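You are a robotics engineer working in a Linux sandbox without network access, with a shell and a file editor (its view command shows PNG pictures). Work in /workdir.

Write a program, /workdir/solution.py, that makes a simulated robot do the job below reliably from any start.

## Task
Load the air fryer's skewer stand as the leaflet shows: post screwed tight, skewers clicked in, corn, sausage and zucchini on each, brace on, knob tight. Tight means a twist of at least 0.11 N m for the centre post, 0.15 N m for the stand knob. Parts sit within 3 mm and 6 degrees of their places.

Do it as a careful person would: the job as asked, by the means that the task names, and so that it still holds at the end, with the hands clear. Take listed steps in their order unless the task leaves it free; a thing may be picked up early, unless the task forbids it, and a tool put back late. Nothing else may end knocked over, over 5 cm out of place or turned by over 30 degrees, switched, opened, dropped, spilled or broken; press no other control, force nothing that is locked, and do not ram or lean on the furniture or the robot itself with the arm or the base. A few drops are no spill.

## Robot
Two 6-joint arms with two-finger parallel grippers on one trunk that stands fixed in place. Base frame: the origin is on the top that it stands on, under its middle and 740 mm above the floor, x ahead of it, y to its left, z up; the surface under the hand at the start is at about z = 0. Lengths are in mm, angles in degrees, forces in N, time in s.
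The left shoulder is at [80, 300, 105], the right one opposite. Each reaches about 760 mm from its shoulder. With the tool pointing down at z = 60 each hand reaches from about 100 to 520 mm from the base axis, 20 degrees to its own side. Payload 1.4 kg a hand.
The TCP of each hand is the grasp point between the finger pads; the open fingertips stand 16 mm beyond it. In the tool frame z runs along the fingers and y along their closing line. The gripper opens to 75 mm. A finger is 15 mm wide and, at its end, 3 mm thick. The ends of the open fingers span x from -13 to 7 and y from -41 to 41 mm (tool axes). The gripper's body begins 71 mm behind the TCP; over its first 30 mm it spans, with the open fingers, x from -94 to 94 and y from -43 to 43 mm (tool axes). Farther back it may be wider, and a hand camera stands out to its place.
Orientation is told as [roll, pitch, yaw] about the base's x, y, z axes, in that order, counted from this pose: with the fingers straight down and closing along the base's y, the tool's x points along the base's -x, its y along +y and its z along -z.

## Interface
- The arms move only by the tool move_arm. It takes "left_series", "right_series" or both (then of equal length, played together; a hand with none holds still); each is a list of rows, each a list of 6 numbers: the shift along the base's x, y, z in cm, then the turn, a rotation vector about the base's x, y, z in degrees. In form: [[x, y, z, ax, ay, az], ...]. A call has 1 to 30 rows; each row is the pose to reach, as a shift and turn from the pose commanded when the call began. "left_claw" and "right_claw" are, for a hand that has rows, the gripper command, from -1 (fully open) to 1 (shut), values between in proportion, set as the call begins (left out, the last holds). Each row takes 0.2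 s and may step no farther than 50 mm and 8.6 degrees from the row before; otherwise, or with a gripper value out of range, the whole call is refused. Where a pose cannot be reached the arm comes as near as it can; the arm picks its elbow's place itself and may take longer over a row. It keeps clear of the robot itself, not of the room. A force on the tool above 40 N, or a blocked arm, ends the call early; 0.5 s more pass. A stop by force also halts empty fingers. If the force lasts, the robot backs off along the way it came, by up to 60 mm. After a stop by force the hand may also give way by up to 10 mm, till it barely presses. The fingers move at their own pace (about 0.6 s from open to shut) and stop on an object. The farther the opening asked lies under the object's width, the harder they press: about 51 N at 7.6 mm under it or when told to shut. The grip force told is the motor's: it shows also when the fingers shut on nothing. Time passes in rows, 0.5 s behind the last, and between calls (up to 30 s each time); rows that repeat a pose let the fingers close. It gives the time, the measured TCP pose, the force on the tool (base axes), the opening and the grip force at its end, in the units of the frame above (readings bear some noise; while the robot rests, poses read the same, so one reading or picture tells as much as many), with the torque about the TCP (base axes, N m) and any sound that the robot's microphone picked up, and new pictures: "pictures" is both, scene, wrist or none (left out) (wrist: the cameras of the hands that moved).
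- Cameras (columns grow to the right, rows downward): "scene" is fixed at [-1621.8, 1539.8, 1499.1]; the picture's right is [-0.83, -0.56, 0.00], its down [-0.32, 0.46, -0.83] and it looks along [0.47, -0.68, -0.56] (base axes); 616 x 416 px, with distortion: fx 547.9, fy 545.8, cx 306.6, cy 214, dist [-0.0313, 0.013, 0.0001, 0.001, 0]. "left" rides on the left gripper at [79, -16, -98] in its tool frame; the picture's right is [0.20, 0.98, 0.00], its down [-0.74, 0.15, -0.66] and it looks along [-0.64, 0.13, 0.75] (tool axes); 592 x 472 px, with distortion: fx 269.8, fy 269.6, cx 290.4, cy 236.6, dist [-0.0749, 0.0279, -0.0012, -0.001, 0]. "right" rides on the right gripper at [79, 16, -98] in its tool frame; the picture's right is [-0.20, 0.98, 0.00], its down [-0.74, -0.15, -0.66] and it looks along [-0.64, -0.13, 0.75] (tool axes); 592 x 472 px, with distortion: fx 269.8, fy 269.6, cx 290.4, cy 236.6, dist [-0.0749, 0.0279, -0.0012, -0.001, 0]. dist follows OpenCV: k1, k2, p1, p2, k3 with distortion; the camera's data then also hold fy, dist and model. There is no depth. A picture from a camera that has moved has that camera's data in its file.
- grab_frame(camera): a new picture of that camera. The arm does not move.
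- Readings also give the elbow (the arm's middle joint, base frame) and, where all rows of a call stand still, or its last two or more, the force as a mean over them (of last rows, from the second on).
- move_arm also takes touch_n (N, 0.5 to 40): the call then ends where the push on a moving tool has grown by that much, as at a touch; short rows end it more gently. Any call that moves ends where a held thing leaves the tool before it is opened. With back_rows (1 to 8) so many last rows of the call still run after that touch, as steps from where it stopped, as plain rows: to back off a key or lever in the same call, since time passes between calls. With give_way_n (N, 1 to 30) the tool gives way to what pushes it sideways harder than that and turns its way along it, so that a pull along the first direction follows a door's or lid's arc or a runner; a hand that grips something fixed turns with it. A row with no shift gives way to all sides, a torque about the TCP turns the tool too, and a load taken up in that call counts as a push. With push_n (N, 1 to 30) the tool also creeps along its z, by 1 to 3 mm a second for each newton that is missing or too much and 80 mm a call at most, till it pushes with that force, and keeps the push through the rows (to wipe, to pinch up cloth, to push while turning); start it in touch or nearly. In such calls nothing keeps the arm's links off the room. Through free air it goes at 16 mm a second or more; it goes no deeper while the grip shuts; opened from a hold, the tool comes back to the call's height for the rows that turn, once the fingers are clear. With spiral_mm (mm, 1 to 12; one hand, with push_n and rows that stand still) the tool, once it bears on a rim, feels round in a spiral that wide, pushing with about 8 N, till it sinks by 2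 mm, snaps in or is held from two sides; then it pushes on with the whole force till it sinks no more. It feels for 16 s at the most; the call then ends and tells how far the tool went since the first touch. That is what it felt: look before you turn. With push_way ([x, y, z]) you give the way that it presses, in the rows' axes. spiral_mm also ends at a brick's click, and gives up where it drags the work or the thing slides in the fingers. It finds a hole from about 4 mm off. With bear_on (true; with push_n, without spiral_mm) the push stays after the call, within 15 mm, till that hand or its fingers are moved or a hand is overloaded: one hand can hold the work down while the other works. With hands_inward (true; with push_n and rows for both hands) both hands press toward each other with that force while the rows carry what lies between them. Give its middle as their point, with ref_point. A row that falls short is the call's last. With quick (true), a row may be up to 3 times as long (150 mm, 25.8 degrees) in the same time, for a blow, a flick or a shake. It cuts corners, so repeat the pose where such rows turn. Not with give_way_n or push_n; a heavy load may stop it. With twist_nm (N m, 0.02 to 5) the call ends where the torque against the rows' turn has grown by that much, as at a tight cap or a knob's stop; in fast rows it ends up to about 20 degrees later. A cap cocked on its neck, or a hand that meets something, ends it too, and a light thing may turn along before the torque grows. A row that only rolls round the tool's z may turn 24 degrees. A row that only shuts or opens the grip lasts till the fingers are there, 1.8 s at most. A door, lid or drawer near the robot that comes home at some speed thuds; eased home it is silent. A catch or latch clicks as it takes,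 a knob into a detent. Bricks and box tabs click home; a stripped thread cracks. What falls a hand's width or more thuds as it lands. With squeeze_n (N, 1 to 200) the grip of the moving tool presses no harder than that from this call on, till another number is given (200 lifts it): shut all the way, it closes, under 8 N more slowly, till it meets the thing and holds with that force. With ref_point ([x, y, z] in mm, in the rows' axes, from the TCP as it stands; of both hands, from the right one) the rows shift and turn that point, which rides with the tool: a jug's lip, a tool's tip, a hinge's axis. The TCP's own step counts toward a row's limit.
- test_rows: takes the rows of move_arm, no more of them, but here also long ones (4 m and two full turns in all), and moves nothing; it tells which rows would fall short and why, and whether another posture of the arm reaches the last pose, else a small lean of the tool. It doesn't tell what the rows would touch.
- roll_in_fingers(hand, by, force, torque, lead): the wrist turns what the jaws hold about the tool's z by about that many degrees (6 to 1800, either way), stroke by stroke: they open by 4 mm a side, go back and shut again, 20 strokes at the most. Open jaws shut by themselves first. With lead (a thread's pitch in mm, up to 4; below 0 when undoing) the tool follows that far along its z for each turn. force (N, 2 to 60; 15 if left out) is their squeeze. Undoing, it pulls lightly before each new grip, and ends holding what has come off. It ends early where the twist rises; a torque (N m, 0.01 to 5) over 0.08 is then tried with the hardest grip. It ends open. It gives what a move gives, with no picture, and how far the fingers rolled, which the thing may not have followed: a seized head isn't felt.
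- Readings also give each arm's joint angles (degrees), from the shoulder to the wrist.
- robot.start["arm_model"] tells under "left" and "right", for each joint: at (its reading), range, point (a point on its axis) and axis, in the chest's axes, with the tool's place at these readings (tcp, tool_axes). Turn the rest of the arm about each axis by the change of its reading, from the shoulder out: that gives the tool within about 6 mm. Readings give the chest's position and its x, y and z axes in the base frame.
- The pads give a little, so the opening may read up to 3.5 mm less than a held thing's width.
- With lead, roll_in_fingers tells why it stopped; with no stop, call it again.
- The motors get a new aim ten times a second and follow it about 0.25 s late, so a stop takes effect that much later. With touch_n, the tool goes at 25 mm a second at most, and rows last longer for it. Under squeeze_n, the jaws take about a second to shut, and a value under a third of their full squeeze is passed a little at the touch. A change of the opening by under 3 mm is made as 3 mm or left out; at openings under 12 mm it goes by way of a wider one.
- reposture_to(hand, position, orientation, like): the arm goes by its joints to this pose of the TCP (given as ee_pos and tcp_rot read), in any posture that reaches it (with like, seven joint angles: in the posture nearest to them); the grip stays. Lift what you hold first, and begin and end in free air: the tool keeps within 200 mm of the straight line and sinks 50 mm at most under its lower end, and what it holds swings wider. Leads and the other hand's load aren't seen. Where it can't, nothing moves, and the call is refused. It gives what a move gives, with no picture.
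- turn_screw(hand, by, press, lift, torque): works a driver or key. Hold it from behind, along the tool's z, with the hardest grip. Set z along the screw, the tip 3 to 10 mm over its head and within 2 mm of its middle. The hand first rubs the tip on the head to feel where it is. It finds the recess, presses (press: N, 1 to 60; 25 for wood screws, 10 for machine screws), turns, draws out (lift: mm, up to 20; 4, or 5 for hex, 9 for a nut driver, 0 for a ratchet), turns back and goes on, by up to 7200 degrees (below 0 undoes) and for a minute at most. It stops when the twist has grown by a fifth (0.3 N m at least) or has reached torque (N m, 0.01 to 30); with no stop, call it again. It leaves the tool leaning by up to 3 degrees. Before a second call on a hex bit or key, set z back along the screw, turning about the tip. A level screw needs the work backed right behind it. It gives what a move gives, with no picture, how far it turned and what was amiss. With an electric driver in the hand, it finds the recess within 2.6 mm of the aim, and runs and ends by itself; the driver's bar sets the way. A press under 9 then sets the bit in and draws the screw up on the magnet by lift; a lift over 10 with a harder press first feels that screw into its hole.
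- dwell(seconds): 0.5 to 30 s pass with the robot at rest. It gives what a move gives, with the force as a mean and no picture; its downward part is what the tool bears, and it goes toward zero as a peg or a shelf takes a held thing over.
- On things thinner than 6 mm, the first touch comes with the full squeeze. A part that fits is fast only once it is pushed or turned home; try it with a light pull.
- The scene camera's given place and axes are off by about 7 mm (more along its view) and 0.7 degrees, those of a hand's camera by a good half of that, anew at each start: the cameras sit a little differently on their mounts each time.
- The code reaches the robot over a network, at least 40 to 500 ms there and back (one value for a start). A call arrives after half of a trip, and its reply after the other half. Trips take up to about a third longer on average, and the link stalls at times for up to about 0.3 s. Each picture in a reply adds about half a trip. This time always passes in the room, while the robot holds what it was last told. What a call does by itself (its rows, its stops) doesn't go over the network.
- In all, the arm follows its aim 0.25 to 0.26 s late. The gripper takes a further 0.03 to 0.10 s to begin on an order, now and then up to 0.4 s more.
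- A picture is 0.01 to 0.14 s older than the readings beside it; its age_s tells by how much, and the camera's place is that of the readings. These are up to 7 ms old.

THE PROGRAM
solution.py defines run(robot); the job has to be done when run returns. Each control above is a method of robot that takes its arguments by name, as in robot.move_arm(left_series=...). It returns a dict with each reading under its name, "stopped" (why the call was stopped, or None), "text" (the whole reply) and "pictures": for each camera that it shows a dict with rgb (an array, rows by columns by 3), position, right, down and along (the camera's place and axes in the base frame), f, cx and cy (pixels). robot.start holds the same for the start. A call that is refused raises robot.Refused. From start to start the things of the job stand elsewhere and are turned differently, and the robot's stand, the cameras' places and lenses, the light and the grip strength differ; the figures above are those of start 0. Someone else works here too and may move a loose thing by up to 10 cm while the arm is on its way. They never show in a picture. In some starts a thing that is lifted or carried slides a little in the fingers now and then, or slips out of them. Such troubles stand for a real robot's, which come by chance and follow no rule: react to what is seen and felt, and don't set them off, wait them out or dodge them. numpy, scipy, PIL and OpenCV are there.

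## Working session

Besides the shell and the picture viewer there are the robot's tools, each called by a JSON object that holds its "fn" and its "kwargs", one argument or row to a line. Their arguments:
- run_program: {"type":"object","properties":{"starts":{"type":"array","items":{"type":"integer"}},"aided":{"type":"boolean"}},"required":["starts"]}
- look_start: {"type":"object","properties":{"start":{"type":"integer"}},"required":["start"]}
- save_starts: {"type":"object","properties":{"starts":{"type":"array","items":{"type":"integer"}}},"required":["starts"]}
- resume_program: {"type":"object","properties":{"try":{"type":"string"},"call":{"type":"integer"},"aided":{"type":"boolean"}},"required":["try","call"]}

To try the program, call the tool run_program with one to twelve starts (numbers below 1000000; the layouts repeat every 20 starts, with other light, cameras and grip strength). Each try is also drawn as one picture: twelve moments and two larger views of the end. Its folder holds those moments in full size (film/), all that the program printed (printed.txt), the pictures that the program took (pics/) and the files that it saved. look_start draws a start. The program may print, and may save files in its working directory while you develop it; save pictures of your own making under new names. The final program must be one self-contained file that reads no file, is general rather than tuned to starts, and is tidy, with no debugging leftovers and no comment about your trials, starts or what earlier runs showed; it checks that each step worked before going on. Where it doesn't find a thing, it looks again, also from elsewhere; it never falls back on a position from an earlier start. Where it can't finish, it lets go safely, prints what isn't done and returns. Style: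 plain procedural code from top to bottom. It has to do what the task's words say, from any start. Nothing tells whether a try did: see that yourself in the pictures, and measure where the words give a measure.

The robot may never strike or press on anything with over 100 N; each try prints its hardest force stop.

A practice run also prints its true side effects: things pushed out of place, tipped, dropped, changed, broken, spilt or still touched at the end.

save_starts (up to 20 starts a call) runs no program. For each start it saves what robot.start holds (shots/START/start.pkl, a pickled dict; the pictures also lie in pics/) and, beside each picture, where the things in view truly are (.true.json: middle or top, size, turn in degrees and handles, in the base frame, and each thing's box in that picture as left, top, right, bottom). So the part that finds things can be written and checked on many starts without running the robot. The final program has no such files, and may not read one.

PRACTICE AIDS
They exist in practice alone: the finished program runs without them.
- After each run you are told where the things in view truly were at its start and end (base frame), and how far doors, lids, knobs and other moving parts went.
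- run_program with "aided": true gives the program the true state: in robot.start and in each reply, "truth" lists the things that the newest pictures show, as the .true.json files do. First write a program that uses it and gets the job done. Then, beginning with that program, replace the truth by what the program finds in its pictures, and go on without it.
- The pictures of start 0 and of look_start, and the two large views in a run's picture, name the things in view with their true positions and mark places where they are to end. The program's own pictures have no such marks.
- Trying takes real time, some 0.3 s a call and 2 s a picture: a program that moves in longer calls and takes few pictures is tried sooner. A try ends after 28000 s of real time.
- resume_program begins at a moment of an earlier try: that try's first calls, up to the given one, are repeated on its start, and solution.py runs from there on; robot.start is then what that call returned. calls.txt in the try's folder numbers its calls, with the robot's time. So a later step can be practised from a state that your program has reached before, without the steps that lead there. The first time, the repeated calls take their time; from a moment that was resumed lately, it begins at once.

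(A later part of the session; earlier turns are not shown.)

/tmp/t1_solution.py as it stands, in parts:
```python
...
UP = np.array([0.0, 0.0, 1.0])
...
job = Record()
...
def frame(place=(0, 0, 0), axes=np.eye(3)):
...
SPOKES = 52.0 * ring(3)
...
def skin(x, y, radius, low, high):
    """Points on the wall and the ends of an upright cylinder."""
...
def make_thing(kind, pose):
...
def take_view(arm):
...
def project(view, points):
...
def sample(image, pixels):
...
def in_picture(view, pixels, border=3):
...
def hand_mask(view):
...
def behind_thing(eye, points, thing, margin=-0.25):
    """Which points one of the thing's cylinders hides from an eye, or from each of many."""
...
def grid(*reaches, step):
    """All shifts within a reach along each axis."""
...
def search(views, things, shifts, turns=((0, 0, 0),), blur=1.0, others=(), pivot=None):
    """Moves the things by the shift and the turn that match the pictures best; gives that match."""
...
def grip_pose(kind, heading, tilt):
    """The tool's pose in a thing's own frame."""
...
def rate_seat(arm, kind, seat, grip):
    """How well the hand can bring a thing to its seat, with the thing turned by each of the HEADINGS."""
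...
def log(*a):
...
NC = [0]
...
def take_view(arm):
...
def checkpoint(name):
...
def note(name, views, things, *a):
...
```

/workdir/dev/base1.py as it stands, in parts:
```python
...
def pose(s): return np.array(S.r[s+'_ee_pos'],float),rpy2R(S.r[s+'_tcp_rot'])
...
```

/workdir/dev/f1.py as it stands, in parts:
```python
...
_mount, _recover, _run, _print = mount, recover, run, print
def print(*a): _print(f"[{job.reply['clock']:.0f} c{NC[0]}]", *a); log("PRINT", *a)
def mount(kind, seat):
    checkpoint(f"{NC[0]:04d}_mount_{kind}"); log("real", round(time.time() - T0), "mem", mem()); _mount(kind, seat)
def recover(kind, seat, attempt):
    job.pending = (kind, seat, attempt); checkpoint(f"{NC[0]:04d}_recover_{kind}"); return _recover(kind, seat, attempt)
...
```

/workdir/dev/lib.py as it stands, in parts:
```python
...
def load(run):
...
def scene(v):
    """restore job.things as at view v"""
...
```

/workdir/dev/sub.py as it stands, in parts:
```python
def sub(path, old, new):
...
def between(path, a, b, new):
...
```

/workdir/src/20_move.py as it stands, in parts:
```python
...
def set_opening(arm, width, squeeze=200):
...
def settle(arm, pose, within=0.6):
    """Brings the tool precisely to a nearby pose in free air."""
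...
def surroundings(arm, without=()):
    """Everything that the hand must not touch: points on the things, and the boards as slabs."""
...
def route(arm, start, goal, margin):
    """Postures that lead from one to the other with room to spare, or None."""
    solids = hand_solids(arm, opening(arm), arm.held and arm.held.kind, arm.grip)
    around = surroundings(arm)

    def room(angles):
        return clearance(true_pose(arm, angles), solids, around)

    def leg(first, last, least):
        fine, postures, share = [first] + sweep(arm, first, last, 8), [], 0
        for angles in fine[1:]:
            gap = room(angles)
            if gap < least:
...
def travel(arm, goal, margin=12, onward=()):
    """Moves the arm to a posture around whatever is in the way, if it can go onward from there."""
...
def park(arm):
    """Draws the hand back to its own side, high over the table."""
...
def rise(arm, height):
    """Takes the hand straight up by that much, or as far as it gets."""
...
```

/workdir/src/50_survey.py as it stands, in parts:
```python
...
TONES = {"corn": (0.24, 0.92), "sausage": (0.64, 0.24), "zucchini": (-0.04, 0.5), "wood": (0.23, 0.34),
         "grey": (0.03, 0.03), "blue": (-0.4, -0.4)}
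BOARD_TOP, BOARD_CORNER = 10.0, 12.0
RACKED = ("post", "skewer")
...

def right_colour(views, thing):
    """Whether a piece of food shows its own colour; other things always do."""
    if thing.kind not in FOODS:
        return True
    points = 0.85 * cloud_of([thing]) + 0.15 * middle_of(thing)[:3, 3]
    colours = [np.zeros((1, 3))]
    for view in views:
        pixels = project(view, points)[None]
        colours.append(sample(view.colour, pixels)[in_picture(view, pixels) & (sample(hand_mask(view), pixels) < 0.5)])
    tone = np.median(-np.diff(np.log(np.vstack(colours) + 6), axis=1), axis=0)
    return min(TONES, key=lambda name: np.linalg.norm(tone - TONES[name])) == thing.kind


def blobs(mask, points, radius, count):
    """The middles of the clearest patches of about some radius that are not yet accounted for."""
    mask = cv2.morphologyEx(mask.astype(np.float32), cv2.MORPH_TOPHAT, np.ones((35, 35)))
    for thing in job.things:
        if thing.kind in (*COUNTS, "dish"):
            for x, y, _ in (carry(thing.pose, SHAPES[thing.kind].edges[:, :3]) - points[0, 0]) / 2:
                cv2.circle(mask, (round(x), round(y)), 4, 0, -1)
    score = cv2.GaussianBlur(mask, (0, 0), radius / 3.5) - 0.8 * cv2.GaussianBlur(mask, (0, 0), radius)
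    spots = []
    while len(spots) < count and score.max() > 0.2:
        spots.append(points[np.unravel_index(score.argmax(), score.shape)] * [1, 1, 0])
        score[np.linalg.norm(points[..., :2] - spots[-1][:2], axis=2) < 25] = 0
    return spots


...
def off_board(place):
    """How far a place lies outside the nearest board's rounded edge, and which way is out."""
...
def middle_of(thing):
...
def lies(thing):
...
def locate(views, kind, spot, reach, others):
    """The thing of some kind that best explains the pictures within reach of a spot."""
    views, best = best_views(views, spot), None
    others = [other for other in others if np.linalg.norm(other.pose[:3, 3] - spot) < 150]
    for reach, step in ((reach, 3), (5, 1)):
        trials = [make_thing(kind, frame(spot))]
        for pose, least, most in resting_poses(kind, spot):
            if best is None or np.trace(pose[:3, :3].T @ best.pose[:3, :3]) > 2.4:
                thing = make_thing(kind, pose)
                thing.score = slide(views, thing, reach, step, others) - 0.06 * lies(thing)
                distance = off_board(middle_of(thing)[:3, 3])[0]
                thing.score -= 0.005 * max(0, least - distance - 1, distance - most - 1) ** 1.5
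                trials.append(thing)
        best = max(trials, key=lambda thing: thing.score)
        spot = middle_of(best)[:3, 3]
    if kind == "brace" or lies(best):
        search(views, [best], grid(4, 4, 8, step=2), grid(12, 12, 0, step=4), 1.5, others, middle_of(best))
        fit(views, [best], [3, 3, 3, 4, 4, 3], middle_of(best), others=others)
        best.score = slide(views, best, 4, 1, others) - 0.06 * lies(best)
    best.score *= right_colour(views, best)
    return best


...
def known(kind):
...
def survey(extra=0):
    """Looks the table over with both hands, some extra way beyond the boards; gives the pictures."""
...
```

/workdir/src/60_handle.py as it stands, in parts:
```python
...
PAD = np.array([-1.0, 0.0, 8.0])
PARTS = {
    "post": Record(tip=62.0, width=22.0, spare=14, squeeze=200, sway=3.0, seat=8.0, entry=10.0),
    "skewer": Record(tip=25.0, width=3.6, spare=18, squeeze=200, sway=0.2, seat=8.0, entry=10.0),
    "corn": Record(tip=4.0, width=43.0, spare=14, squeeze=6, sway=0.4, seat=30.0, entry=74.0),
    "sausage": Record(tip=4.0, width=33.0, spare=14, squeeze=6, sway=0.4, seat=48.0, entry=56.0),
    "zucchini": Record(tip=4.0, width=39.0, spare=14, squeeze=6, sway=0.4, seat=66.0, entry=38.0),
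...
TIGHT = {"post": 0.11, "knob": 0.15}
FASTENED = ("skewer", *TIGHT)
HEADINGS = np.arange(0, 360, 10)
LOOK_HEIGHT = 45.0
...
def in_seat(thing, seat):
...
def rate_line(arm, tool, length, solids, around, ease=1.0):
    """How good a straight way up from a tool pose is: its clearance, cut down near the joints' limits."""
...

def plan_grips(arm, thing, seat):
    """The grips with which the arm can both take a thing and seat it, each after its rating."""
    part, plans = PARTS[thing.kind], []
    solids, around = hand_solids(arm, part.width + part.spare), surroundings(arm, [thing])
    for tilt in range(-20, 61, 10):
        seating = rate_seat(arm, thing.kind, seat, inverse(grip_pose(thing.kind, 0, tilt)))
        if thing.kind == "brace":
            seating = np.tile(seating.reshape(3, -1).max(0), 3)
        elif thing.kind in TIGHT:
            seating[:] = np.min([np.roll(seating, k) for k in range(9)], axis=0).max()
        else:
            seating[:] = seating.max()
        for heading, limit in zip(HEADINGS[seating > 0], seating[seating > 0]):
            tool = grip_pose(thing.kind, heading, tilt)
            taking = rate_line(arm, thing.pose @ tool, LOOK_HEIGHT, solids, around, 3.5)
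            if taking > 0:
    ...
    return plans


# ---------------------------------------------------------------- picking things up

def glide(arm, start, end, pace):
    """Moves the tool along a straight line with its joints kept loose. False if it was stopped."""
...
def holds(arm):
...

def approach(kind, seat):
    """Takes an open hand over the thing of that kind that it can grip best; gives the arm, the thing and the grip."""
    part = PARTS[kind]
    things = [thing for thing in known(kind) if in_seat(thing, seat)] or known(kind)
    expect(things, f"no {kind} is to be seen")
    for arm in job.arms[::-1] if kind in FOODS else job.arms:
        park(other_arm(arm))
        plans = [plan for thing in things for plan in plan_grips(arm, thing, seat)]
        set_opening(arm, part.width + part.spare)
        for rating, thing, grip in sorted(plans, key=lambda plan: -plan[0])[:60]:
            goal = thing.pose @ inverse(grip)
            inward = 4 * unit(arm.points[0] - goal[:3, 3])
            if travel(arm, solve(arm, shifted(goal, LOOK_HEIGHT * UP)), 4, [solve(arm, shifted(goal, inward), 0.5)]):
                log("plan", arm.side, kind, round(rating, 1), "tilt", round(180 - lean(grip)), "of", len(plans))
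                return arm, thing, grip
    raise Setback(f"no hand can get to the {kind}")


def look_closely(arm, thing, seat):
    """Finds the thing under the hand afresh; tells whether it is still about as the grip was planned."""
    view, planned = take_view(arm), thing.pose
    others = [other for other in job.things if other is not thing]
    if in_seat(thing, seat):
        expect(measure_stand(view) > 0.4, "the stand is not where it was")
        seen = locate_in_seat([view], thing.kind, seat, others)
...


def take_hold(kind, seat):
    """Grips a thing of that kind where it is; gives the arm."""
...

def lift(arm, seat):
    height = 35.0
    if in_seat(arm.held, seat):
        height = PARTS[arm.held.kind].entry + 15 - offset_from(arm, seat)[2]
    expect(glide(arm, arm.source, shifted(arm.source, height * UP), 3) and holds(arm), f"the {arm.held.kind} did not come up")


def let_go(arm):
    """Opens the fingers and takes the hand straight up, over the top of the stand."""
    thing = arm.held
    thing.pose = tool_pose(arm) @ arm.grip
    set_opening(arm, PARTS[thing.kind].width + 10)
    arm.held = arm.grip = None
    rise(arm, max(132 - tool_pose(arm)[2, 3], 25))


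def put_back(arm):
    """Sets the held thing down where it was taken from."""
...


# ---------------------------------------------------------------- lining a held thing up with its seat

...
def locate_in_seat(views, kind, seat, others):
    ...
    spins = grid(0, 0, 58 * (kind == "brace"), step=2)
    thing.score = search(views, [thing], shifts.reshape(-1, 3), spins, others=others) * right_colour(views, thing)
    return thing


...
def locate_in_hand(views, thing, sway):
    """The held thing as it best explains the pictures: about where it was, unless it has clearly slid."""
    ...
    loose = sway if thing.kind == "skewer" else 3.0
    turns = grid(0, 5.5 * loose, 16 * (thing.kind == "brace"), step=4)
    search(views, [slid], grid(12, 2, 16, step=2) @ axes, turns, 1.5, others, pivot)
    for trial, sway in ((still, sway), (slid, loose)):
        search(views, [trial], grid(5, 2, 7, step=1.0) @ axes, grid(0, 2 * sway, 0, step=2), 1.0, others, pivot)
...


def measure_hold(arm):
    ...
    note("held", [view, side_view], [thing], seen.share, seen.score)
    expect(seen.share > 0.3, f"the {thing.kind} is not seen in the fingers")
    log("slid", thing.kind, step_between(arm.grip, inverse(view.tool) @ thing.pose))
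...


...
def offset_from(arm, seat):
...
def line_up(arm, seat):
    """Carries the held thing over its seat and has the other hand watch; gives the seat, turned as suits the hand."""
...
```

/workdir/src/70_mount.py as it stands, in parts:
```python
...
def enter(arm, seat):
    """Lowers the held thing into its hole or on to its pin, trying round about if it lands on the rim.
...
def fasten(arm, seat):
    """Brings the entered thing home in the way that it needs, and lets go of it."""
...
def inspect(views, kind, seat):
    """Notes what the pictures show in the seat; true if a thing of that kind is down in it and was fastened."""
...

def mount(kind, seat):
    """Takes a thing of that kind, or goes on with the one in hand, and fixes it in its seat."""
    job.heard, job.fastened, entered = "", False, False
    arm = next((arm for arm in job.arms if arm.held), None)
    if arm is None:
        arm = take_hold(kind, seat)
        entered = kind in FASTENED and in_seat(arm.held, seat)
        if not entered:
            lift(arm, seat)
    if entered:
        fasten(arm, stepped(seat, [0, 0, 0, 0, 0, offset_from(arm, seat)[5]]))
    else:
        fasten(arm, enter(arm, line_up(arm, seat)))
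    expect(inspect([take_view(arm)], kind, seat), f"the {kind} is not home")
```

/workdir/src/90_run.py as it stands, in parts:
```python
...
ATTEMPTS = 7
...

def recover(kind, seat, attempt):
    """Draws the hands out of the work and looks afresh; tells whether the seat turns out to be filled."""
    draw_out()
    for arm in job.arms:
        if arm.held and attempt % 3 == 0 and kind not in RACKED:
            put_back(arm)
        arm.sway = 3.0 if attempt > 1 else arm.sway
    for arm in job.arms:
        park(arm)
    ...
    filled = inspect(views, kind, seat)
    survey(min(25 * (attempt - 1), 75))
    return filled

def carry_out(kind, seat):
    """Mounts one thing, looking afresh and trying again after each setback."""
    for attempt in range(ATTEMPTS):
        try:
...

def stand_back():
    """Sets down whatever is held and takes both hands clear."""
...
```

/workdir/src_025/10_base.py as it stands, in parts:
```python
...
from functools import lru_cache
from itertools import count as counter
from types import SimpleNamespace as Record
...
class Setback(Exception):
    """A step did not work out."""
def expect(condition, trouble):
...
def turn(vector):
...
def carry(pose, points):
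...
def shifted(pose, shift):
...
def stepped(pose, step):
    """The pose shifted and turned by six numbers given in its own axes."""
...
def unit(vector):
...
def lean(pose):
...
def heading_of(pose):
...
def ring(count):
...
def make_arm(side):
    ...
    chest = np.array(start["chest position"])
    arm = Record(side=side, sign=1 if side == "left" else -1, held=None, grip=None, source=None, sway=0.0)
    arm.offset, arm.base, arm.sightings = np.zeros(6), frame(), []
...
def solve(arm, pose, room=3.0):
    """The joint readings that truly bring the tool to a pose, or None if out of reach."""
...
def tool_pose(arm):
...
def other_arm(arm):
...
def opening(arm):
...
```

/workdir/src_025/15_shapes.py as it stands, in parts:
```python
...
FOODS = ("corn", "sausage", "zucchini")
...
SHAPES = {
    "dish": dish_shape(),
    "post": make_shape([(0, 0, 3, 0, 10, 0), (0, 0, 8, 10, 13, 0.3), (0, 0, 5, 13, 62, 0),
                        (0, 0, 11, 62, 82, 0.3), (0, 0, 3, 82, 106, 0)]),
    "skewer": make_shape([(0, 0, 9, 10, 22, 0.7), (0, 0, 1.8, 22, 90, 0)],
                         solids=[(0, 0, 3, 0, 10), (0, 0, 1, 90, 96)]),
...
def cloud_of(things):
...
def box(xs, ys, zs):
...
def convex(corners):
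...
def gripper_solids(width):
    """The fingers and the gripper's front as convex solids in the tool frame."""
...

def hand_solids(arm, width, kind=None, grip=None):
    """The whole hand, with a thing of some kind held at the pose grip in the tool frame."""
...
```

```bash
cd /workdir && python3 - <<'E'
import glob,re,numpy as np,collections
S=collections.defaultdict(list)
for f in sorted(glob.glob('runs/02[456]_*/log.txt')):
    last=None
    for l in open(f):
        p=l.split()
        if len(p)>5 and p[2]=='hold': last=(float(p[4]),float(p[5]))
        if len(p)>5 and p[2]=='held':
            m=re.search(r'\[([^\]]*)\] lean (\S+).*true \[([^\]]*)\] z (\S+) tilt (\S+)',l.split(' ',2)[2])
            if not m: continue
            pos=np.array(m[1].split(),float);tr=np.array(m[3].split(),float)
            ok=np.hypot(*(pos-tr)[:2])<(15 if p[3]=='brace' else 7) and abs(pos[2]-float(m[4]))<6 and abs(float(m[2])-float(m[5]))<6
            S[p[3],ok].append((float(p[4]),max(last) if last else np.nan,f.split('/')[1],p[1]))
for k in sorted(S):
    a=np.array([x[:2] for x in S[k]])
    print(k,len(a),'share',np.percentile(a[:,0],[0,2,10,50,100]).round(2),'score',np.nanpercentile(a[:,1],[0,2,10,50,100]).round(2))
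    if not k[1]: print('   ',S[k][:14])
E
```

```text
('brace', np.False_) 14 share [0.35 0.37 0.44 0.5  0.55] score [nan nan nan nan nan]
    [(0.5, nan, '024_start110', 'c731]'), (0.55, nan, '024_start110', 'c736]'), (0.5, nan, '025_start117', 'c736]'), (0.54, nan, '025_start117', 'c741]'), (0.35, nan, '025_start119', 'c668]'), (0.45, nan, '025_start119', 'c673]'), (0.44, nan, '025_start119', 'c677]'), (0.46, nan, '025_start119', 'c685]'), (0.45, nan, '025_start119', 'c695]'), (0.49, nan, '025_start119', 'c705]'), (0.51, nan, '025_start119', 'c710]'), (0.51, nan, '025_start119', 'c715]'), (0.51, nan, '025_start119', 'c725]'), (0.48, nan, '025_start119', 'c730]')]
('brace', True) 30 share [0.49 0.5  0.53 0.57 0.63] score [0.38 0.38 0.39 0.44 0.53]
('corn', np.False_) 1 share [0.25 0.25 0.25 0.25 0.25] score [nan nan nan nan nan]
    [(0.25, nan, '025_start113', 'c413]')]
('corn', True) 115 share [0.45 0.49 0.56 0.64 0.75] score [0.36 0.37 0.39 0.44 0.48]
('knob', True) 42 share [0.51 0.52 0.55 0.64 0.77] score [0.36 0.36 0.37 0.44 0.5 ]
('post', True) 51 share [0.55 0.55 0.58 0.62 0.73] score [0.3  0.3  0.32 0.34 0.43]
('sausage', True) 121 share [0.47 0.53 0.58 0.67 0.81] score [0.38 0.39 0.4  0.44 0.55]
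('skewer', np.False_) 13 share [0.2  0.22 0.3  0.35 0.49] score [0.01 0.03 0.12 0.25 0.32]
    [(0.34, 0.09, '026_start124', 'c286]'), (0.41, 0.25, '026_start124', 'c291]'), (0.34, 0.26, '026_start124', 'c296]'), (0.2, 0.01, '026_start124', 'c301]'), (0.49, 0.25, '026_start124', 'c319]'), (0.41, 0.24, '026_start124', 'c324]'), (0.38, 0.25, '026_start124', 'c328]'), (0.35, 0.27, '026_start124', 'c362]'), (0.41, 0.29, '026_start124', 'c366]'), (0.39, 0.25, '026_start124', 'c371]'), (0.35, 0.3, '026_start124', 'c376]'), (0.3, 0.32, '026_start124', 'c381]'), (0.3, 0.25, '026_start124', 'c414]')]
('skewer', True) 164 share [0.44 0.47 0.53 0.62 0.76] score [0.2  0.23 0.29 0.34 0.47]
('zucchini', False) 9 share [0.34 0.34 0.35 0.42 0.47] score [0.31 0.33 0.4  0.44 0.56]
    [(0.42, 0.55, '026_start120', 'c1183]'), (0.41, 0.31, '026_start121', 'c1612]'), (0.34, 0.42, '026_start121', 'c1617]'), (0.45, 0.56, '026_start121', 'c1622]'), (0.35, 0.44, '026_start121', 'c1643]'), (0.47, 0.44, '026_start121', 'c1647]'), (0.41, 0.43, '026_start121', 'c1651]'), (0.45, 0.45, '026_start121', 'c1656]'), (0.44, 0.45, '026_start121', 'c1661]')]
('zucchini', True) 131 share [0.43 0.52 0.6  0.66 0.79] score [0.38 0.4  0.43 0.47 0.57]
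numpy/lib/_nanfunctions_impl.py:1406: RuntimeWarning: All-NaN slice encountered
  return _nanquantile_unchecked(
```

```bash
cd /workdir && cat > dev/p1.py <<'E'
import sys; sys.path.insert(0,'dev')
exec(open('dev/lib.py').read())
V=load('026_start118')
v=[v for v in V if v.rec['call']<=1080][-1]; v=[v for v in V if v.rec['call']>=1081][0]; scene(v)
job.fixed = np.vstack([skin(0, 0, 60, 0, 400)] + [skin(*arm.points[0][:2], 45, 0, 130) for arm in job.arms])[::7]
job.left.held=job.right.held=None
print([(t.kind,t.mounted) for t in job.things])
for seat in SPOKES:
  seat=frame(seat+48*UP)
  for tilt in (-40,-35,-30,-20):
    r=rate_seat(job.right,'sausage',seat,inverse(grip_pose('sausage',0,tilt)))
    print(tilt,r.round(0).clip(-9).astype(int))
E
python3 dev/p1.py
```

```text
[('dish', False), ('skewer board', False), ('post', True), ('skewer', True), ('skewer', True), ('skewer', True), ('corn', True), ('corn', True), ('corn', True), ('sausage', True), ('sausage', True), ('leaflet', False), ('vegetable board', False), ('sausage', False), ('zucchini', False), ('zucchini', False), ('zucchini', False), ('brace', False), ('knob', False)]
-40 [-9 -9 -9 -9 -9 -9 -9 -9 -9 -9 -9 -9 -9 -9 -9 -9 -2 -9 -4 -9 -9 -9 -9 -9 -9 -9 -9 -9 -9  3  4  4 -9 -9 -9 -9]
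-35 [-9 -9 -9 -9 -9 -9 -9 -9 -9 -9 -9 -9 -9 -9 -9 -9 -9 -2 -4 -9 -9 -9 -9 -9 -9 -9 -9 -9 -9  3  4  4 -9 -9 -9 -9]
-30 [-9 -9 -9 -9 -9 -9 -9 -9 -9 -9 -9 -9 -9 -9 -9 -9 -8 -8 -4 -9 -9 -9 -9 -9 -9 -9 -9 -9 -9  3  4  4 -9 -9 -9 -9]
-20 [-9 -9 -9 -9 -9 -9 -9 -9 -9 -9 -9 -9 -9 -9 -9 -9 -9  2  2 -9 -9 -9 -9 -9 -9 -9 -9 -9 -9  2  4  4 -9 -9 -9 -9]
-40 [-9 -9 -9 -9 -9 -9 -9 -9 -9 -9 -9 -9 -9 -9 -9 -9 -9  4  4  2 -9 -9 -9 -9 -9 -9 -9 -9 -9 -9 -4 -9 -2 -9 -9 -9]
-35 [-9 -9 -9 -9 -9 -9 -9 -9 -9 -9 -9 -9 -9 -9 -9 -9 -9  4  4  3 -9 -9 -9 -9 -9 -9 -9 -9 -9 -9 -4 -2 -9 -9 -9 -9]
-30 [-9 -9 -9 -9 -9 -9 -9 -9 -9 -9 -9 -9 -9 -9 -9 -9 -9 -9  4  3 -9 -9 -9 -9 -9 -9 -9 -9 -9 -9 -9 -8 -8 -9 -9 -9]
-20 [-9 -9 -9 -9 -9 -9 -9 -9 -9 -9 -9 -9 -9 -9 -9 -9 -9 -9  4  3 -9 -9 -9 -9 -9 -9 -9 -9 -9 -9 -9  2 -2 -9 -9 -9]
-40 [-9 -9 -9 -9 -9 -9 -9 -9 -9 -9 -9 -9 -9 -9 -9 -9 10 -9 -9 -9 -9 -9 -9 -9 -9 -9 -9 -9 -9 -9 10 10 10 -9 -9 -9]
-35 [-9 -9 -9 -9 -9 -9 -9 -9 -9 -9 -9 -9 -9 -9 -9 -9 10 -4 -8 -9 -9 -9 -9 -9 -9 -9 -9 -9 -9 -9  9  9 10 -9 -9 -9]
-30 [-9 -9 -9 -9 -9 -9 -9 -9 -9 -9 -9 -9 -9 -9 -9 -9 10  0 -3 -2 -9 -9 -9 -9 -9 -9 -9 -9 -9 -9  9  9 10  3 -9 -9]
-20 [-9 -9 -9 -9 -9 -9 -9 -9 -9 -9 -9 -9 -9 -9 -9 -9  9  9 10 -9 -9 -9 -9 -9 -9 -9 -9 -9 -9 -9  9  9  9  6 -9 -9]
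```

```bash
cd /workdir && rm -rf src_026 && cp -r src src_026 && python3 - <<'E'
exec(open('dev/sub.py').read())
S='src/50_survey.py';H='src/60_handle.py';M='src/70_mount.py';R='src/90_run.py';V='src/20_move.py';B='src/10_base.py'
between(S,'def right_colour','def blobs','''def right_colour(views, thing, others):
    """Whether a piece of food shows its own colour where it is in sight; other things always do."""
    if thing.kind not in FOODS:
        return True
    points = 0.85 * cloud_of([thing]) + 0.15 * middle_of(thing)[:3, 3]
    colours = [np.zeros((1, 3))]
    for view in views:
        pixels = project(view, points)[None]
        seen = in_picture(view, pixels) & (sample(hand_mask(view), pixels) < 0.5)
        for other in others:
            seen &= ~behind_thing(view.pose[:3, 3], points, other, 1.0)
        colours.append(sample(view.colour, pixels)[seen])
    tone = np.median(-np.diff(np.log(np.vstack(colours) + 6), axis=1), axis=0)
    return min(TONES, key=lambda name: np.linalg.norm(tone - TONES[name])) == thing.kind


''')
sub(S,'best.score *= right_colour(views, best)','best.score *= right_colour(views, best, others)')
sub(H,'''    thing.score = search(views, [thing], shifts.reshape(-1, 3), spins, others=others) * right_colour(views, thing)
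''','''    thing.score = search(views, [thing], shifts.reshape(-1, 3), spins, others=others)
    thing.score *= right_colour(views, thing, others)
''')
sub(V,'''    solids = hand_solids(arm, opening(arm), arm.held and arm.held.kind, arm.grip)
    around = surroundings(arm)
''','''    solids, around = hand_solids(arm, opening(arm)), surroundings(arm)
    if arm.held:
        solids += held_solids(arm.held.kind, arm.grip)
''')
between('src/15_shapes.py','def hand_solids',None,'') if False else None
s=open('src/15_shapes.py').read(); i=s.index('def hand_solids')
open('src/15_shapes.py','w').write(s[:i]+'''def hand_solids(arm, width):
    """The whole hand with its camera."""
    return gripper_solids(round(width)) + [convex(box((-84, -10), (-34, 34), (-102, -215))),
                                           convex(carry(arm.mount, box((-24, 24), (-24, 24), (-28, 2))))]


def held_solids(kind, grip):
    """A thing at the pose grip in the tool frame, with room for it to slide down a little."""
    return [convex(carry(grip, np.vstack([ring(8) * radius + [x, y, z] for z in (low - 12, high)])))
            for x, y, radius, low, high in SHAPES[kind].solids]
''')
E
cat dev/sub.py; grep -n "hand_solids(" src/*.py
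```

```text
def sub(path, old, new):
    path=path if path.startswith('/') else '/workdir/'+path
    s=open(path).read(); assert s.count(old)==1,(path,old,s.count(old))
    open(path,'w').write(s.replace(old,new))
def between(path, a, b, new):
    path=path if path.startswith('/') else '/workdir/'+path
    s=open(path).read(); i=s.index(a); j=s.index(b,i+1) if b else len(s)
    open(path,'w').write(s[:i]+new+s[j:])
src/15_shapes.py:143:def hand_solids(arm, width):
src/20_move.py:109:                            for solid in hand_solids(other, opening(other))])
src/20_move.py:142:    solids, around = hand_solids(arm, opening(arm)), surroundings(arm)
src/60_handle.py:50:    solids = hand_solids(arm, part.width + 10)
src/60_handle.py:59:    solids, around = hand_solids(arm, part.width + part.spare), surroundings(arm, [thing])
src/60_handle.py:280:    side_view.beyond = [(view.tool, hand_solids(arm, opening(arm)))]
src/60_handle.py:319:    held, hand = make_thing(kind, tool @ arm.grip), (tool, hand_solids(arm, opening(arm)))
```

```bash
cd /workdir && python3 - <<'E'
exec(open('dev/sub.py').read())
S='src/50_survey.py';H='src/60_handle.py';M='src/70_mount.py';R='src/90_run.py';V='src/20_move.py';B='src/10_base.py'
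between(H,'def plan_grips','# ---------------------------------------------------------------- picking','''def rate_headings(arm, kind, seat, tilt):
    """How well a thing can be seated if it is gripped at some tilt and at each of the HEADINGS."""
    ratings = rate_seat(arm, kind, seat, inverse(grip_pose(kind, 0, tilt)))
    if kind == "brace":
        return np.tile(ratings.reshape(3, -1).max(0), 3)
    if kind in TIGHT:
        ratings = np.min([np.roll(ratings, k) for k in range(9)], axis=0)
    return np.full(len(HEADINGS), ratings.max())


def plan_grips(arm, thing, seat):
    """The grips with which the arm can take a thing and, if given a seat, seat it; each after its rating."""
    part, plans = PARTS[thing.kind], []
    solids, around = hand_solids(arm, part.width + part.spare), surroundings(arm, [thing])
    for tilt in range(-130, 131, 10) if seat is None else range(-20, 61, 10):
        limits = np.full(len(HEADINGS), 15.0) if seat is None else rate_headings(arm, thing.kind, seat, tilt)
        for heading, limit in zip(HEADINGS[limits > 0], limits[limits > 0]):
            tool = grip_pose(thing.kind, heading, tilt)
            taking = rate_line(arm, thing.pose @ tool, LOOK_HEIGHT, solids, around, 3.5)
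            if taking > 0:
                rating = np.sqrt(taking * limit) - 0.08 * abs(tilt - 10) + job.random.normal(0, 0.5 * job.attempt)
                plans.append((rating, thing, inverse(tool)))
    return plans


def free_spots(arm, radius):
    """Places on the table or on a board with room round a thing of some radius, the best first."""
    cloud = np.vstack([cloud_of([thing for thing in job.things if thing is not arm.held]), job.fixed])
    spots, handy = [], np.array([290, arm.sign * 220, 0])
    for spot in handy + grid(100, 200, 0, step=20):
        distance = off_board(spot)[0]
        spot = spot + BOARD_TOP * (distance < 0) * UP
        room = min(abs(distance) + 30, np.linalg.norm((cloud[cloud[:, 2] > BOARD_TOP + 2] - spot)[:, :2], axis=1).min())
        if abs(distance) > radius + 5 and room > radius + 20:
            spots.append((min(room - radius, 50) + 15 * (distance < 0) - 0.1 * np.linalg.norm(spot - handy), spot))
    return [spot for _, spot in sorted(spots, key=lambda entry: -entry[0])]


def plan_setting_down(arm, spot):
    """The tool's best pose to leave the held thing at a spot, upright or so that it tips upright; or None."""
    kind, plans = arm.held.kind, [(0, None)]
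    solids, around = hand_solids(arm, PARTS[kind].width + 10), surroundings(arm)
    for flip in (0, 180) if kind in FOODS else (0,):
        for tilt in range(-40, 41, 20):
            for heading in HEADINGS:
                pose = frame(spot, turn(heading * UP) @ turn((flip + tilt) * arm.grip[1, :3]))
                pose = shifted(pose, (spot[2] - carry(pose, SHAPES[kind].cloud)[:, 2].min()) * UP)
                tool = pose @ inverse(arm.grip)
                rating = rate_line(arm, tool, LOOK_HEIGHT, solids, around, 3.5)
                plans.append((rating * (1 - 0.012 * abs(tilt)) * (1 - 0.005 * (180 - lean(tool))), tool))
    return max(plans, key=lambda plan: plan[0])[1]


''')
between(H,'def approach','def look_closely','''def approach(kind, seat):
    """Takes an open hand over the thing of that kind that it can grip best; gives the arm, the thing and the grip.

    If no grip will do for the seat, it picks one with which the thing can be moved to a better place.
    """
    part = PARTS[kind]
    things = [thing for thing in known(kind) if in_seat(thing, seat)] or known(kind)
    expect(things, f"no {kind} is to be seen")
    for direct, arm in product((True, False), job.arms[::-1] if kind in FOODS else job.arms):
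        park(other_arm(arm))
        plans = [plan for thing in things for plan in plan_grips(arm, thing, seat if direct else None)]
        set_opening(arm, part.width + part.spare)
        for rating, thing, grip in sorted(plans, key=lambda plan: -plan[0])[:100]:
            goal = thing.pose @ inverse(grip)
            inward = 4 * unit(arm.points[0] - goal[:3, 3])
            if travel(arm, solve(arm, shifted(goal, LOOK_HEIGHT * UP)), 4, [solve(arm, shifted(goal, inward), 0.5)]):
                log("plan", arm.side, kind, direct, round(rating, 1), "tilt", round(180 - lean(grip)), "of", len(plans))
                arm.direct = direct
                return arm, thing, grip
    raise Setback(f"no hand can get to the {kind}")


''')
between(H,'def lift','def let_go','''def lift(arm, seat):
    """Takes the thing straight up; a long one that slides down in the fingers is lifted that much more."""
    thing, height = arm.held, 35.0
    if in_seat(thing, seat):
        height = PARTS[thing.kind].entry + 15 - offset_from(arm, seat)[2]
    expect(glide(arm, arm.source, shifted(arm.source, height * UP), 3) and holds(arm), f"the {thing.kind} did not come up")
    if thing.kind in RACKED and not lies(thing):
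        view = take_view(arm)
        thing.pose = view.tool @ arm.grip
        sunk = (thing.pose - locate_in_hand([view], thing, arm.sway).pose)[2, 3]
        note("lifted", view, [thing], sunk)
        if sunk > 8:
            arm.grip, arm.source = inverse(view.tool) @ shifted(thing.pose, -sunk * UP), shifted(arm.source, sunk * UP)
            rise(arm, sunk)


''')
between(H,'def put_back','# ---------------------------------------------------------------- lining','''def set_down(arm, goal):
    """Leaves the held thing where the tool has some pose. False if the hand cannot get there."""
    if goal is None or not any(travel(arm, solve(arm, shifted(goal, height * UP)), 2, [solve(arm, goal)])
                               for height in (35, 70, 110)):
        return False
    glide(arm, tool_pose(arm), shifted(goal, 15 * UP), 3)
    settle(arm, shifted(goal, 15 * UP))
    glide(arm, tool_pose(arm), shifted(goal, -2 * UP), 0.8)
    let_go(arm)
    return True


def set_aside(arm):
    """Leaves the held thing at a free place, from where it is easily taken again."""
    thing = arm.held
    park(other_arm(arm))
    for spot in free_spots(arm, SHAPES[thing.kind].radius)[:20]:
        if set_down(arm, plan_setting_down(arm, spot)):
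            thing.pose = frame(spot, turn(heading_of(thing.pose) * UP))
            log("set aside", thing.kind, spot)
            return
    raise Setback(f"there is no place to set the {thing.kind} down")


def put_back(arm):
    """Sets the held thing down where it was taken from, or else right below."""
    if not set_down(arm, arm.source):
        height = cloud_of([make_thing(arm.held.kind, tool_pose(arm) @ arm.grip)])[:, 2].min()
        glide(arm, tool_pose(arm), shifted(tool_pose(arm), -height * UP), 2)
        let_go(arm)


''')
sub(H,'''    turns = grid(0, 5.5 * loose, 16 * (thing.kind == "brace"), step=4)
    search(views, [slid], grid(12, 2, 16, step=2) @ axes, turns, 1.5, others, pivot)
''','''    turns, reach = grid(0, 5.5 * loose, 16 * (thing.kind == "brace"), step=4), (12, 2, 16)
    if thing.kind in RACKED:
        slid.pose, reach = stepped(slid.pose, [0, 0, -16, 0, 0, 0]), (4, 2, 32)
    search(views, [slid], grid(*reach, step=2) @ axes, turns, 1.5, others, pivot)
''')
sub(H,'expect(seen.share > 0.3, f"the {thing.kind} is not seen in the fingers")','expect(seen.share > 0.41 and seen.score > 0.15, f"the {thing.kind} is not seen in the fingers")')
between(M,'def mount',None,'''def mount(kind, seat):
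    """Takes a thing of that kind, or goes on with the one in hand, and fixes it in its seat.

    False if the thing had to be let go on the way, to be taken with a better grip.
    """
    job.heard, job.fastened, entered = "", False, False
    arm = next((arm for arm in job.arms if arm.held), None)
    if arm is None:
        arm = take_hold(kind, seat)
        entered = kind in FASTENED and in_seat(arm.held, seat)
        if not entered:
            lift(arm, seat)
    if entered:
        fasten(arm, stepped(seat, [0, 0, 0, 0, 0, offset_from(arm, seat)[5]]))
    elif arm.direct:
        entrance = enter(arm, line_up(arm, seat))
        if kind in FASTENED and carry(inverse(arm.grip), PAD)[2] > PARTS[kind].tip + 16:
            let_go(arm)
            return False
        fasten(arm, entrance)
    else:
        set_aside(arm)
        return False
    expect(inspect([take_view(arm)], kind, seat), f"the {kind} is not home")
    return True
''')
sub(B,'from itertools import count as counter','from itertools import count as counter, product')
sub(B,'arm = Record(side=side, sign=1 if side == "left" else -1, held=None, grip=None, source=None, sway=0.0)','''arm = Record(side=side, sign=1 if side == "left" else -1)
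    arm.held, arm.grip, arm.source, arm.direct, arm.sway = None, None, None, True, 0.0''')
sub(R,'''def recover(kind, seat, attempt):''','''def recover(kind, seat):''')
sub(R,'''        if arm.held and attempt % 3 == 0 and kind not in RACKED:
            put_back(arm)
        arm.sway = 3.0 if attempt > 1 else arm.sway
''','''        if arm.held and job.attempt % 3 == 0 and kind not in RACKED:
            set_aside(arm)
        arm.sway = 3.0 if job.attempt > 1 else arm.sway
''')
sub(R,'survey(min(25 * (attempt - 1), 75))','survey(min(25 * (job.attempt - 1), 75))')
between(R,'    for attempt in range(ATTEMPTS):','def stand_back','''    for job.attempt in range(ATTEMPTS):
        try:
            if job.attempt and recover(kind, seat) or any(mount(kind, seat) for _ in range(3)):
                return
        except Setback as setback:
            print(f"{kind}: {setback}")
    raise Setback(f"the {kind} could not be mounted")


''')
sub('dev/f1.py','_mount(kind, seat)\n','return _mount(kind, seat)\n')
sub('dev/f1.py','''def recover(kind, seat, attempt):
    job.pending = (kind, seat, attempt); checkpoint(f"{NC[0]:04d}_recover_{kind}"); return _recover(kind, seat, attempt)''','''def recover(kind, seat):
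    job.pending = (kind, seat); checkpoint(f"{NC[0]:04d}_recover_{kind}"); return _recover(kind, seat)''')
sub('dev/f1.py','''def mount(kind, seat):
    checkpoint(''','''def mount(kind, seat):
    job.pending = (kind, seat); checkpoint(''')
E
cat dev/g1.py dev/g2.py; ./build.sh f1 && python3 dev/names.py
```

```text
def pecks(arm, seat, step=1.5):
    entry = PARTS[arm.held.kind].entry; out = []
    for y in (-2, -1, 0, 1, 2):
        row = ""
        for x in (-2, -1, 0, 1, 2):
            s = shifted(seat, [x * step, y * step, 0])
            settle(arm, holding_at(arm, s, entry + 4), 0.6)
            o0 = offset_from(arm, seat)
            h = lower(arm, s, entry + 4, entry - 8, 0.8)
            log("peck", arm.held.kind, x * step, y * step, o0[:3], offset_from(arm, seat)[:3], state(arm))
            row += f"{h - entry:6.1f}"
            lower(arm, s, entry - 8, entry + 6, 2)
        out.append(row)
    _print(arm.held.kind); _print("\n".join(out))
    measure_hold(arm); log("after", offset_from(arm, seat))
def _run(robot):
    restore(robot, "/workdir/runs/021_start106/ck_0123_mount_post.pkl")
    for kind, place in (("skewer", SPOKES[1]), ("corn", SPOKES[1]), ("post", np.zeros(3))):
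        seat = frame(place + PARTS[kind].seat * UP); job.heard = ""
        arm = take_hold(kind, seat); lift(arm, seat); seat = line_up(arm, seat)
        pecks(arm, seat)
        if kind == "post": break
        settle(arm, holding_at(arm, seat, PARTS[kind].entry + 6), 0.6)
        log("enter", enter(arm, seat), fasten(arm, seat)); thing = arm.held; let_go(arm); job.things.remove(thing)
        inspect(take_view(arm), kind, seat); note_mounted(kind, seat)
def tr(arm):
    v = take_view(arm); T = {t["name"]: t for t in v.truth}
    return f"knob {T.get('stand knob', {}).get('yaw')} dish {T.get('drip dish', {}).get('yaw')} post {T.get('centre post', {}).get('yaw')}"
def _run(robot):
    restore(robot, "/workdir/runs/021_start111/ck_0615_mount_knob.pkl"); NC[0] = 734
    arm = job.left; arm.command = read_pose(arm); job.right.command = read_pose(job.right)
    V = [v for v in pickle.load(open("/workdir/runs/021_start111/views.pkl", "rb"))["views"] if v["call"] < 734][-1]
    job.dish.pose = [p for k, p, m, h in V["things"] if k == "dish"][0]; del V
    arm.held = known("knob")[0]; seat = frame(102 * UP)
    arm.grip = inverse(tool_pose(arm)) @ job.dish.pose @ seat
    log("start", tr(arm))
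    for h in np.arange(-3, -50, -2.0):
        play(arm, swing(arm, seat, h, h, -6, 2)); tw = twist(arm); s = state(arm)
        log("more", h, round(tw, 2), round(offset_from(arm, seat)[5], 1), tr(arm), s)
    for limit in (0.2, 0.3):
        h = offset_from(arm, seat)[5]
        play(arm, swing(arm, seat, h, h, 0, 6)); log("relaxed", twist(arm), tr(arm))
        set_opening(arm, 40); back = swing(arm, seat, h, 20, 0, 7); play(arm, back + fading(back[-1], 4)); set_opening(arm, 0)
        log("regrip", twist(arm), tr(arm), state(arm))
        ok = play(arm, swing(arm, seat, 20, -9, -6, 1), twist_nm=limit)
        log("limit", limit, ok, twist(arm), offset_from(arm, seat), tr(arm), job.reply["text"][-300:])
2006 solution.py
unused ['jtorque', 'restore', 'truth_things']
```

```bash
cd /workdir && for d in runs/026_*; do python3 - $d <<'E'
import sys,re,numpy as np
seen=[];drop=None
for l in open(sys.argv[1]+'/log.txt'):
    if ' DROP ' in l: drop=' '.join(l.split()[1:5]); print(sys.argv[1][5:],drop)
    m=re.search(r'TRUE (\w+) .*dish frame \[([^\]]*)\] z \[([^\]]*)\] tilt (\S+)',l)
    if m:
        p=np.array(m[2].split(),float);z=float(m[3].split(',')[0])
        sp=52*np.c_[np.cos(np.arange(3)*2*np.pi/3),np.sin(np.arange(3)*2*np.pi/3)]
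        ds=np.linalg.norm(sp-p[:2],axis=1).min()
        if (np.hypot(*p[:2])<125 and ds>6 and np.hypot(*p[:2])>6 or 30<float(m[4])) and not any(k==m[1] and np.linalg.norm(q-p)<6 for k,q in seen):
            seen.append((m[1],p));print('      ',l.split()[1],m[1],p,'r',round(np.hypot(*p[:2])),'to skewer',round(ds),'z',m[3],'tilt',m[4])
E
done
```

```text
026_start118 c339] DROP corn hover
026_start118 c455] DROP corn carry
026_start118 c1123] DROP zucchini lift
026_start118 c1244] DROP zucchini lift
026_start118 c1439] DROP brace hover
       c1510] brace [-8. 12. 95.] r 14 to skewer 38 z 90.0, 102.0 tilt 0
026_start119 c604] DROP sausage carry
026_start119 c798] DROP zucchini hover
026_start119 c954] DROP zucchini carry
026_start119 c1081] DROP brace lift
026_start120 c390] DROP corn carry
       c459] corn [-54. -10.  15.] r 55 to skewer 45 z 6.0, 24.0 tilt 180
026_start120 c833] DROP sausage aimed
026_start120 c1088] DROP zucchini carry
       c1158] zucchini [-19.  25.  94.] r 31 to skewer 21 z 70.0, 119.0 tilt 42
       c1264] zucchini [-15.  15.  25.] r 21 to skewer 32 z 0.0, 50.0 tilt 90
026_start121 c402] DROP corn hover
       c475] corn [12. 31. 16.] r 33 to skewer 41 z 6.0, 24.0 tilt 180
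026_start121 c754] DROP sausage carry
       c825] sausage [ 57. -66.  27.] r 87 to skewer 66 z 16.0, 34.0 tilt 0
026_start121 c1521] DROP zucchini carry
       c1592] zucchini [ 23. -74.  24.] r 77 to skewer 57 z 3.0, 44.0 tilt 151
026_start121 c1810] DROP knob hover
       c1882] knob [-51. -13.  20.] r 53 to skewer 41 z 0.0, 41.0 tilt 89
026_start123 c350] DROP corn hover
026_start123 c434] DROP corn carry
       c503] corn [-60.   8.  27.] r 61 to skewer 50 z -3.0, 57.0 tilt 90
026_start123 c797] DROP sausage aimed
026_start123 c1093] DROP zucchini carry
       c1164] zucchini [  6. -63.  15.] r 63 to skewer 37 z 6.0, 24.0 tilt 0
026_start123 c1291] DROP brace hover
       c1363] brace [13. -0. 96.] r 13 to skewer 39 z 90.0, 102.0 tilt 0
026_start123 c1394] DROP knob aimed
026_start126 c466] DROP sausage lift
026_start126 c696] DROP zucchini aimed
026_start126 c780] DROP zucchini lift
026_start126 c905] DROP brace hover
       c976] brace [13.  2. 94.] r 13 to skewer 39 z 90.0, 102.0 tilt 0
026_start127 c402] DROP corn lift
026_start127 c527] DROP corn hover
026_start127 c647] DROP sausage carry
       c715] sausage [ 16. -63.  22.] r 65 to skewer 46 z -1.0, 45.0 tilt 90
026_start127 c1026] DROP zucchini aimed
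026_start127 c1148] DROP zucchini hover
026_start127 c1263] DROP knob lift
```

```bash
cd /workdir && cat dev/v4.py; nproc; free -g | head -2
```

```text
exec(open('/workdir/dev/lib.py').read())
LOG=[]
def log(*a): LOG.append(a)
verbose='-v' in sys.argv
for s in [int(a) for a in sys.argv[1:] if a!='-v']:
    V=load(RUNS[s]);T=truths(V);S=[v for v in V if v.tag=='scan'];t0=time.time();LOG.clear()
    job.plinths = [grid(40, 100, 0, step=20) + arm.points[0] * [1, 1, 0] for arm in job.arms]
    read_table(S);out=[];errs=[]
    for t in T:
        if t.kind not in COUNTS: continue
        c=t.centre-(turn([0,0,t.yaw])@[13,0,0] if t.kind=='brace' else 0)
        C=[(np.linalg.norm((carry(o.pose,[0,0,SHAPES[o.kind].height/2])-c)[:2]),o) for o in known(t.kind)]
        if not C or min(C,key=lambda x:x[0])[0]>24: out.append(f'MISS {t.kind} {t.centre.round()}');continue
        d,o=min(C,key=lambda x:x[0]);dz=(carry(o.pose,[0,0,SHAPES[o.kind].height/2])-c)[2];errs.append([d,dz])
        if abs(lean(o.pose)-t.tilt)>4 or abs(dz)>4: out.append(f'{t.kind} lean {lean(o.pose):.0f}/{t.tilt} dz {dz:.0f}')
    acc=[o for o in job.things if o.kind in COUNTS];rej=[a for a in LOG if not any(np.linalg.norm(a[3]-middle_of(o)[:3,3])<10 for o in known(a[1]))]
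    print(s,round(time.time()-t0),'n',len(acc),'min',[(o.kind,round(float(o.score),2)) for o in sorted(acc,key=lambda o:o.score)[:3]],'rej',[(a[1],float(a[2]),a[4]) for a in sorted(rej,key=lambda a:-a[2])[:2]],np.abs(errs).max(0).round(1),out,flush=True)
    if verbose:
        for a in LOG: print('  ',*a)
import resource;print('mem',resource.getrusage(resource.RUSAGE_SELF).ru_maxrss//1024)
2
               total        used        free      shared  buff/cache   available
Mem:               3           0           3           0           0           3
```

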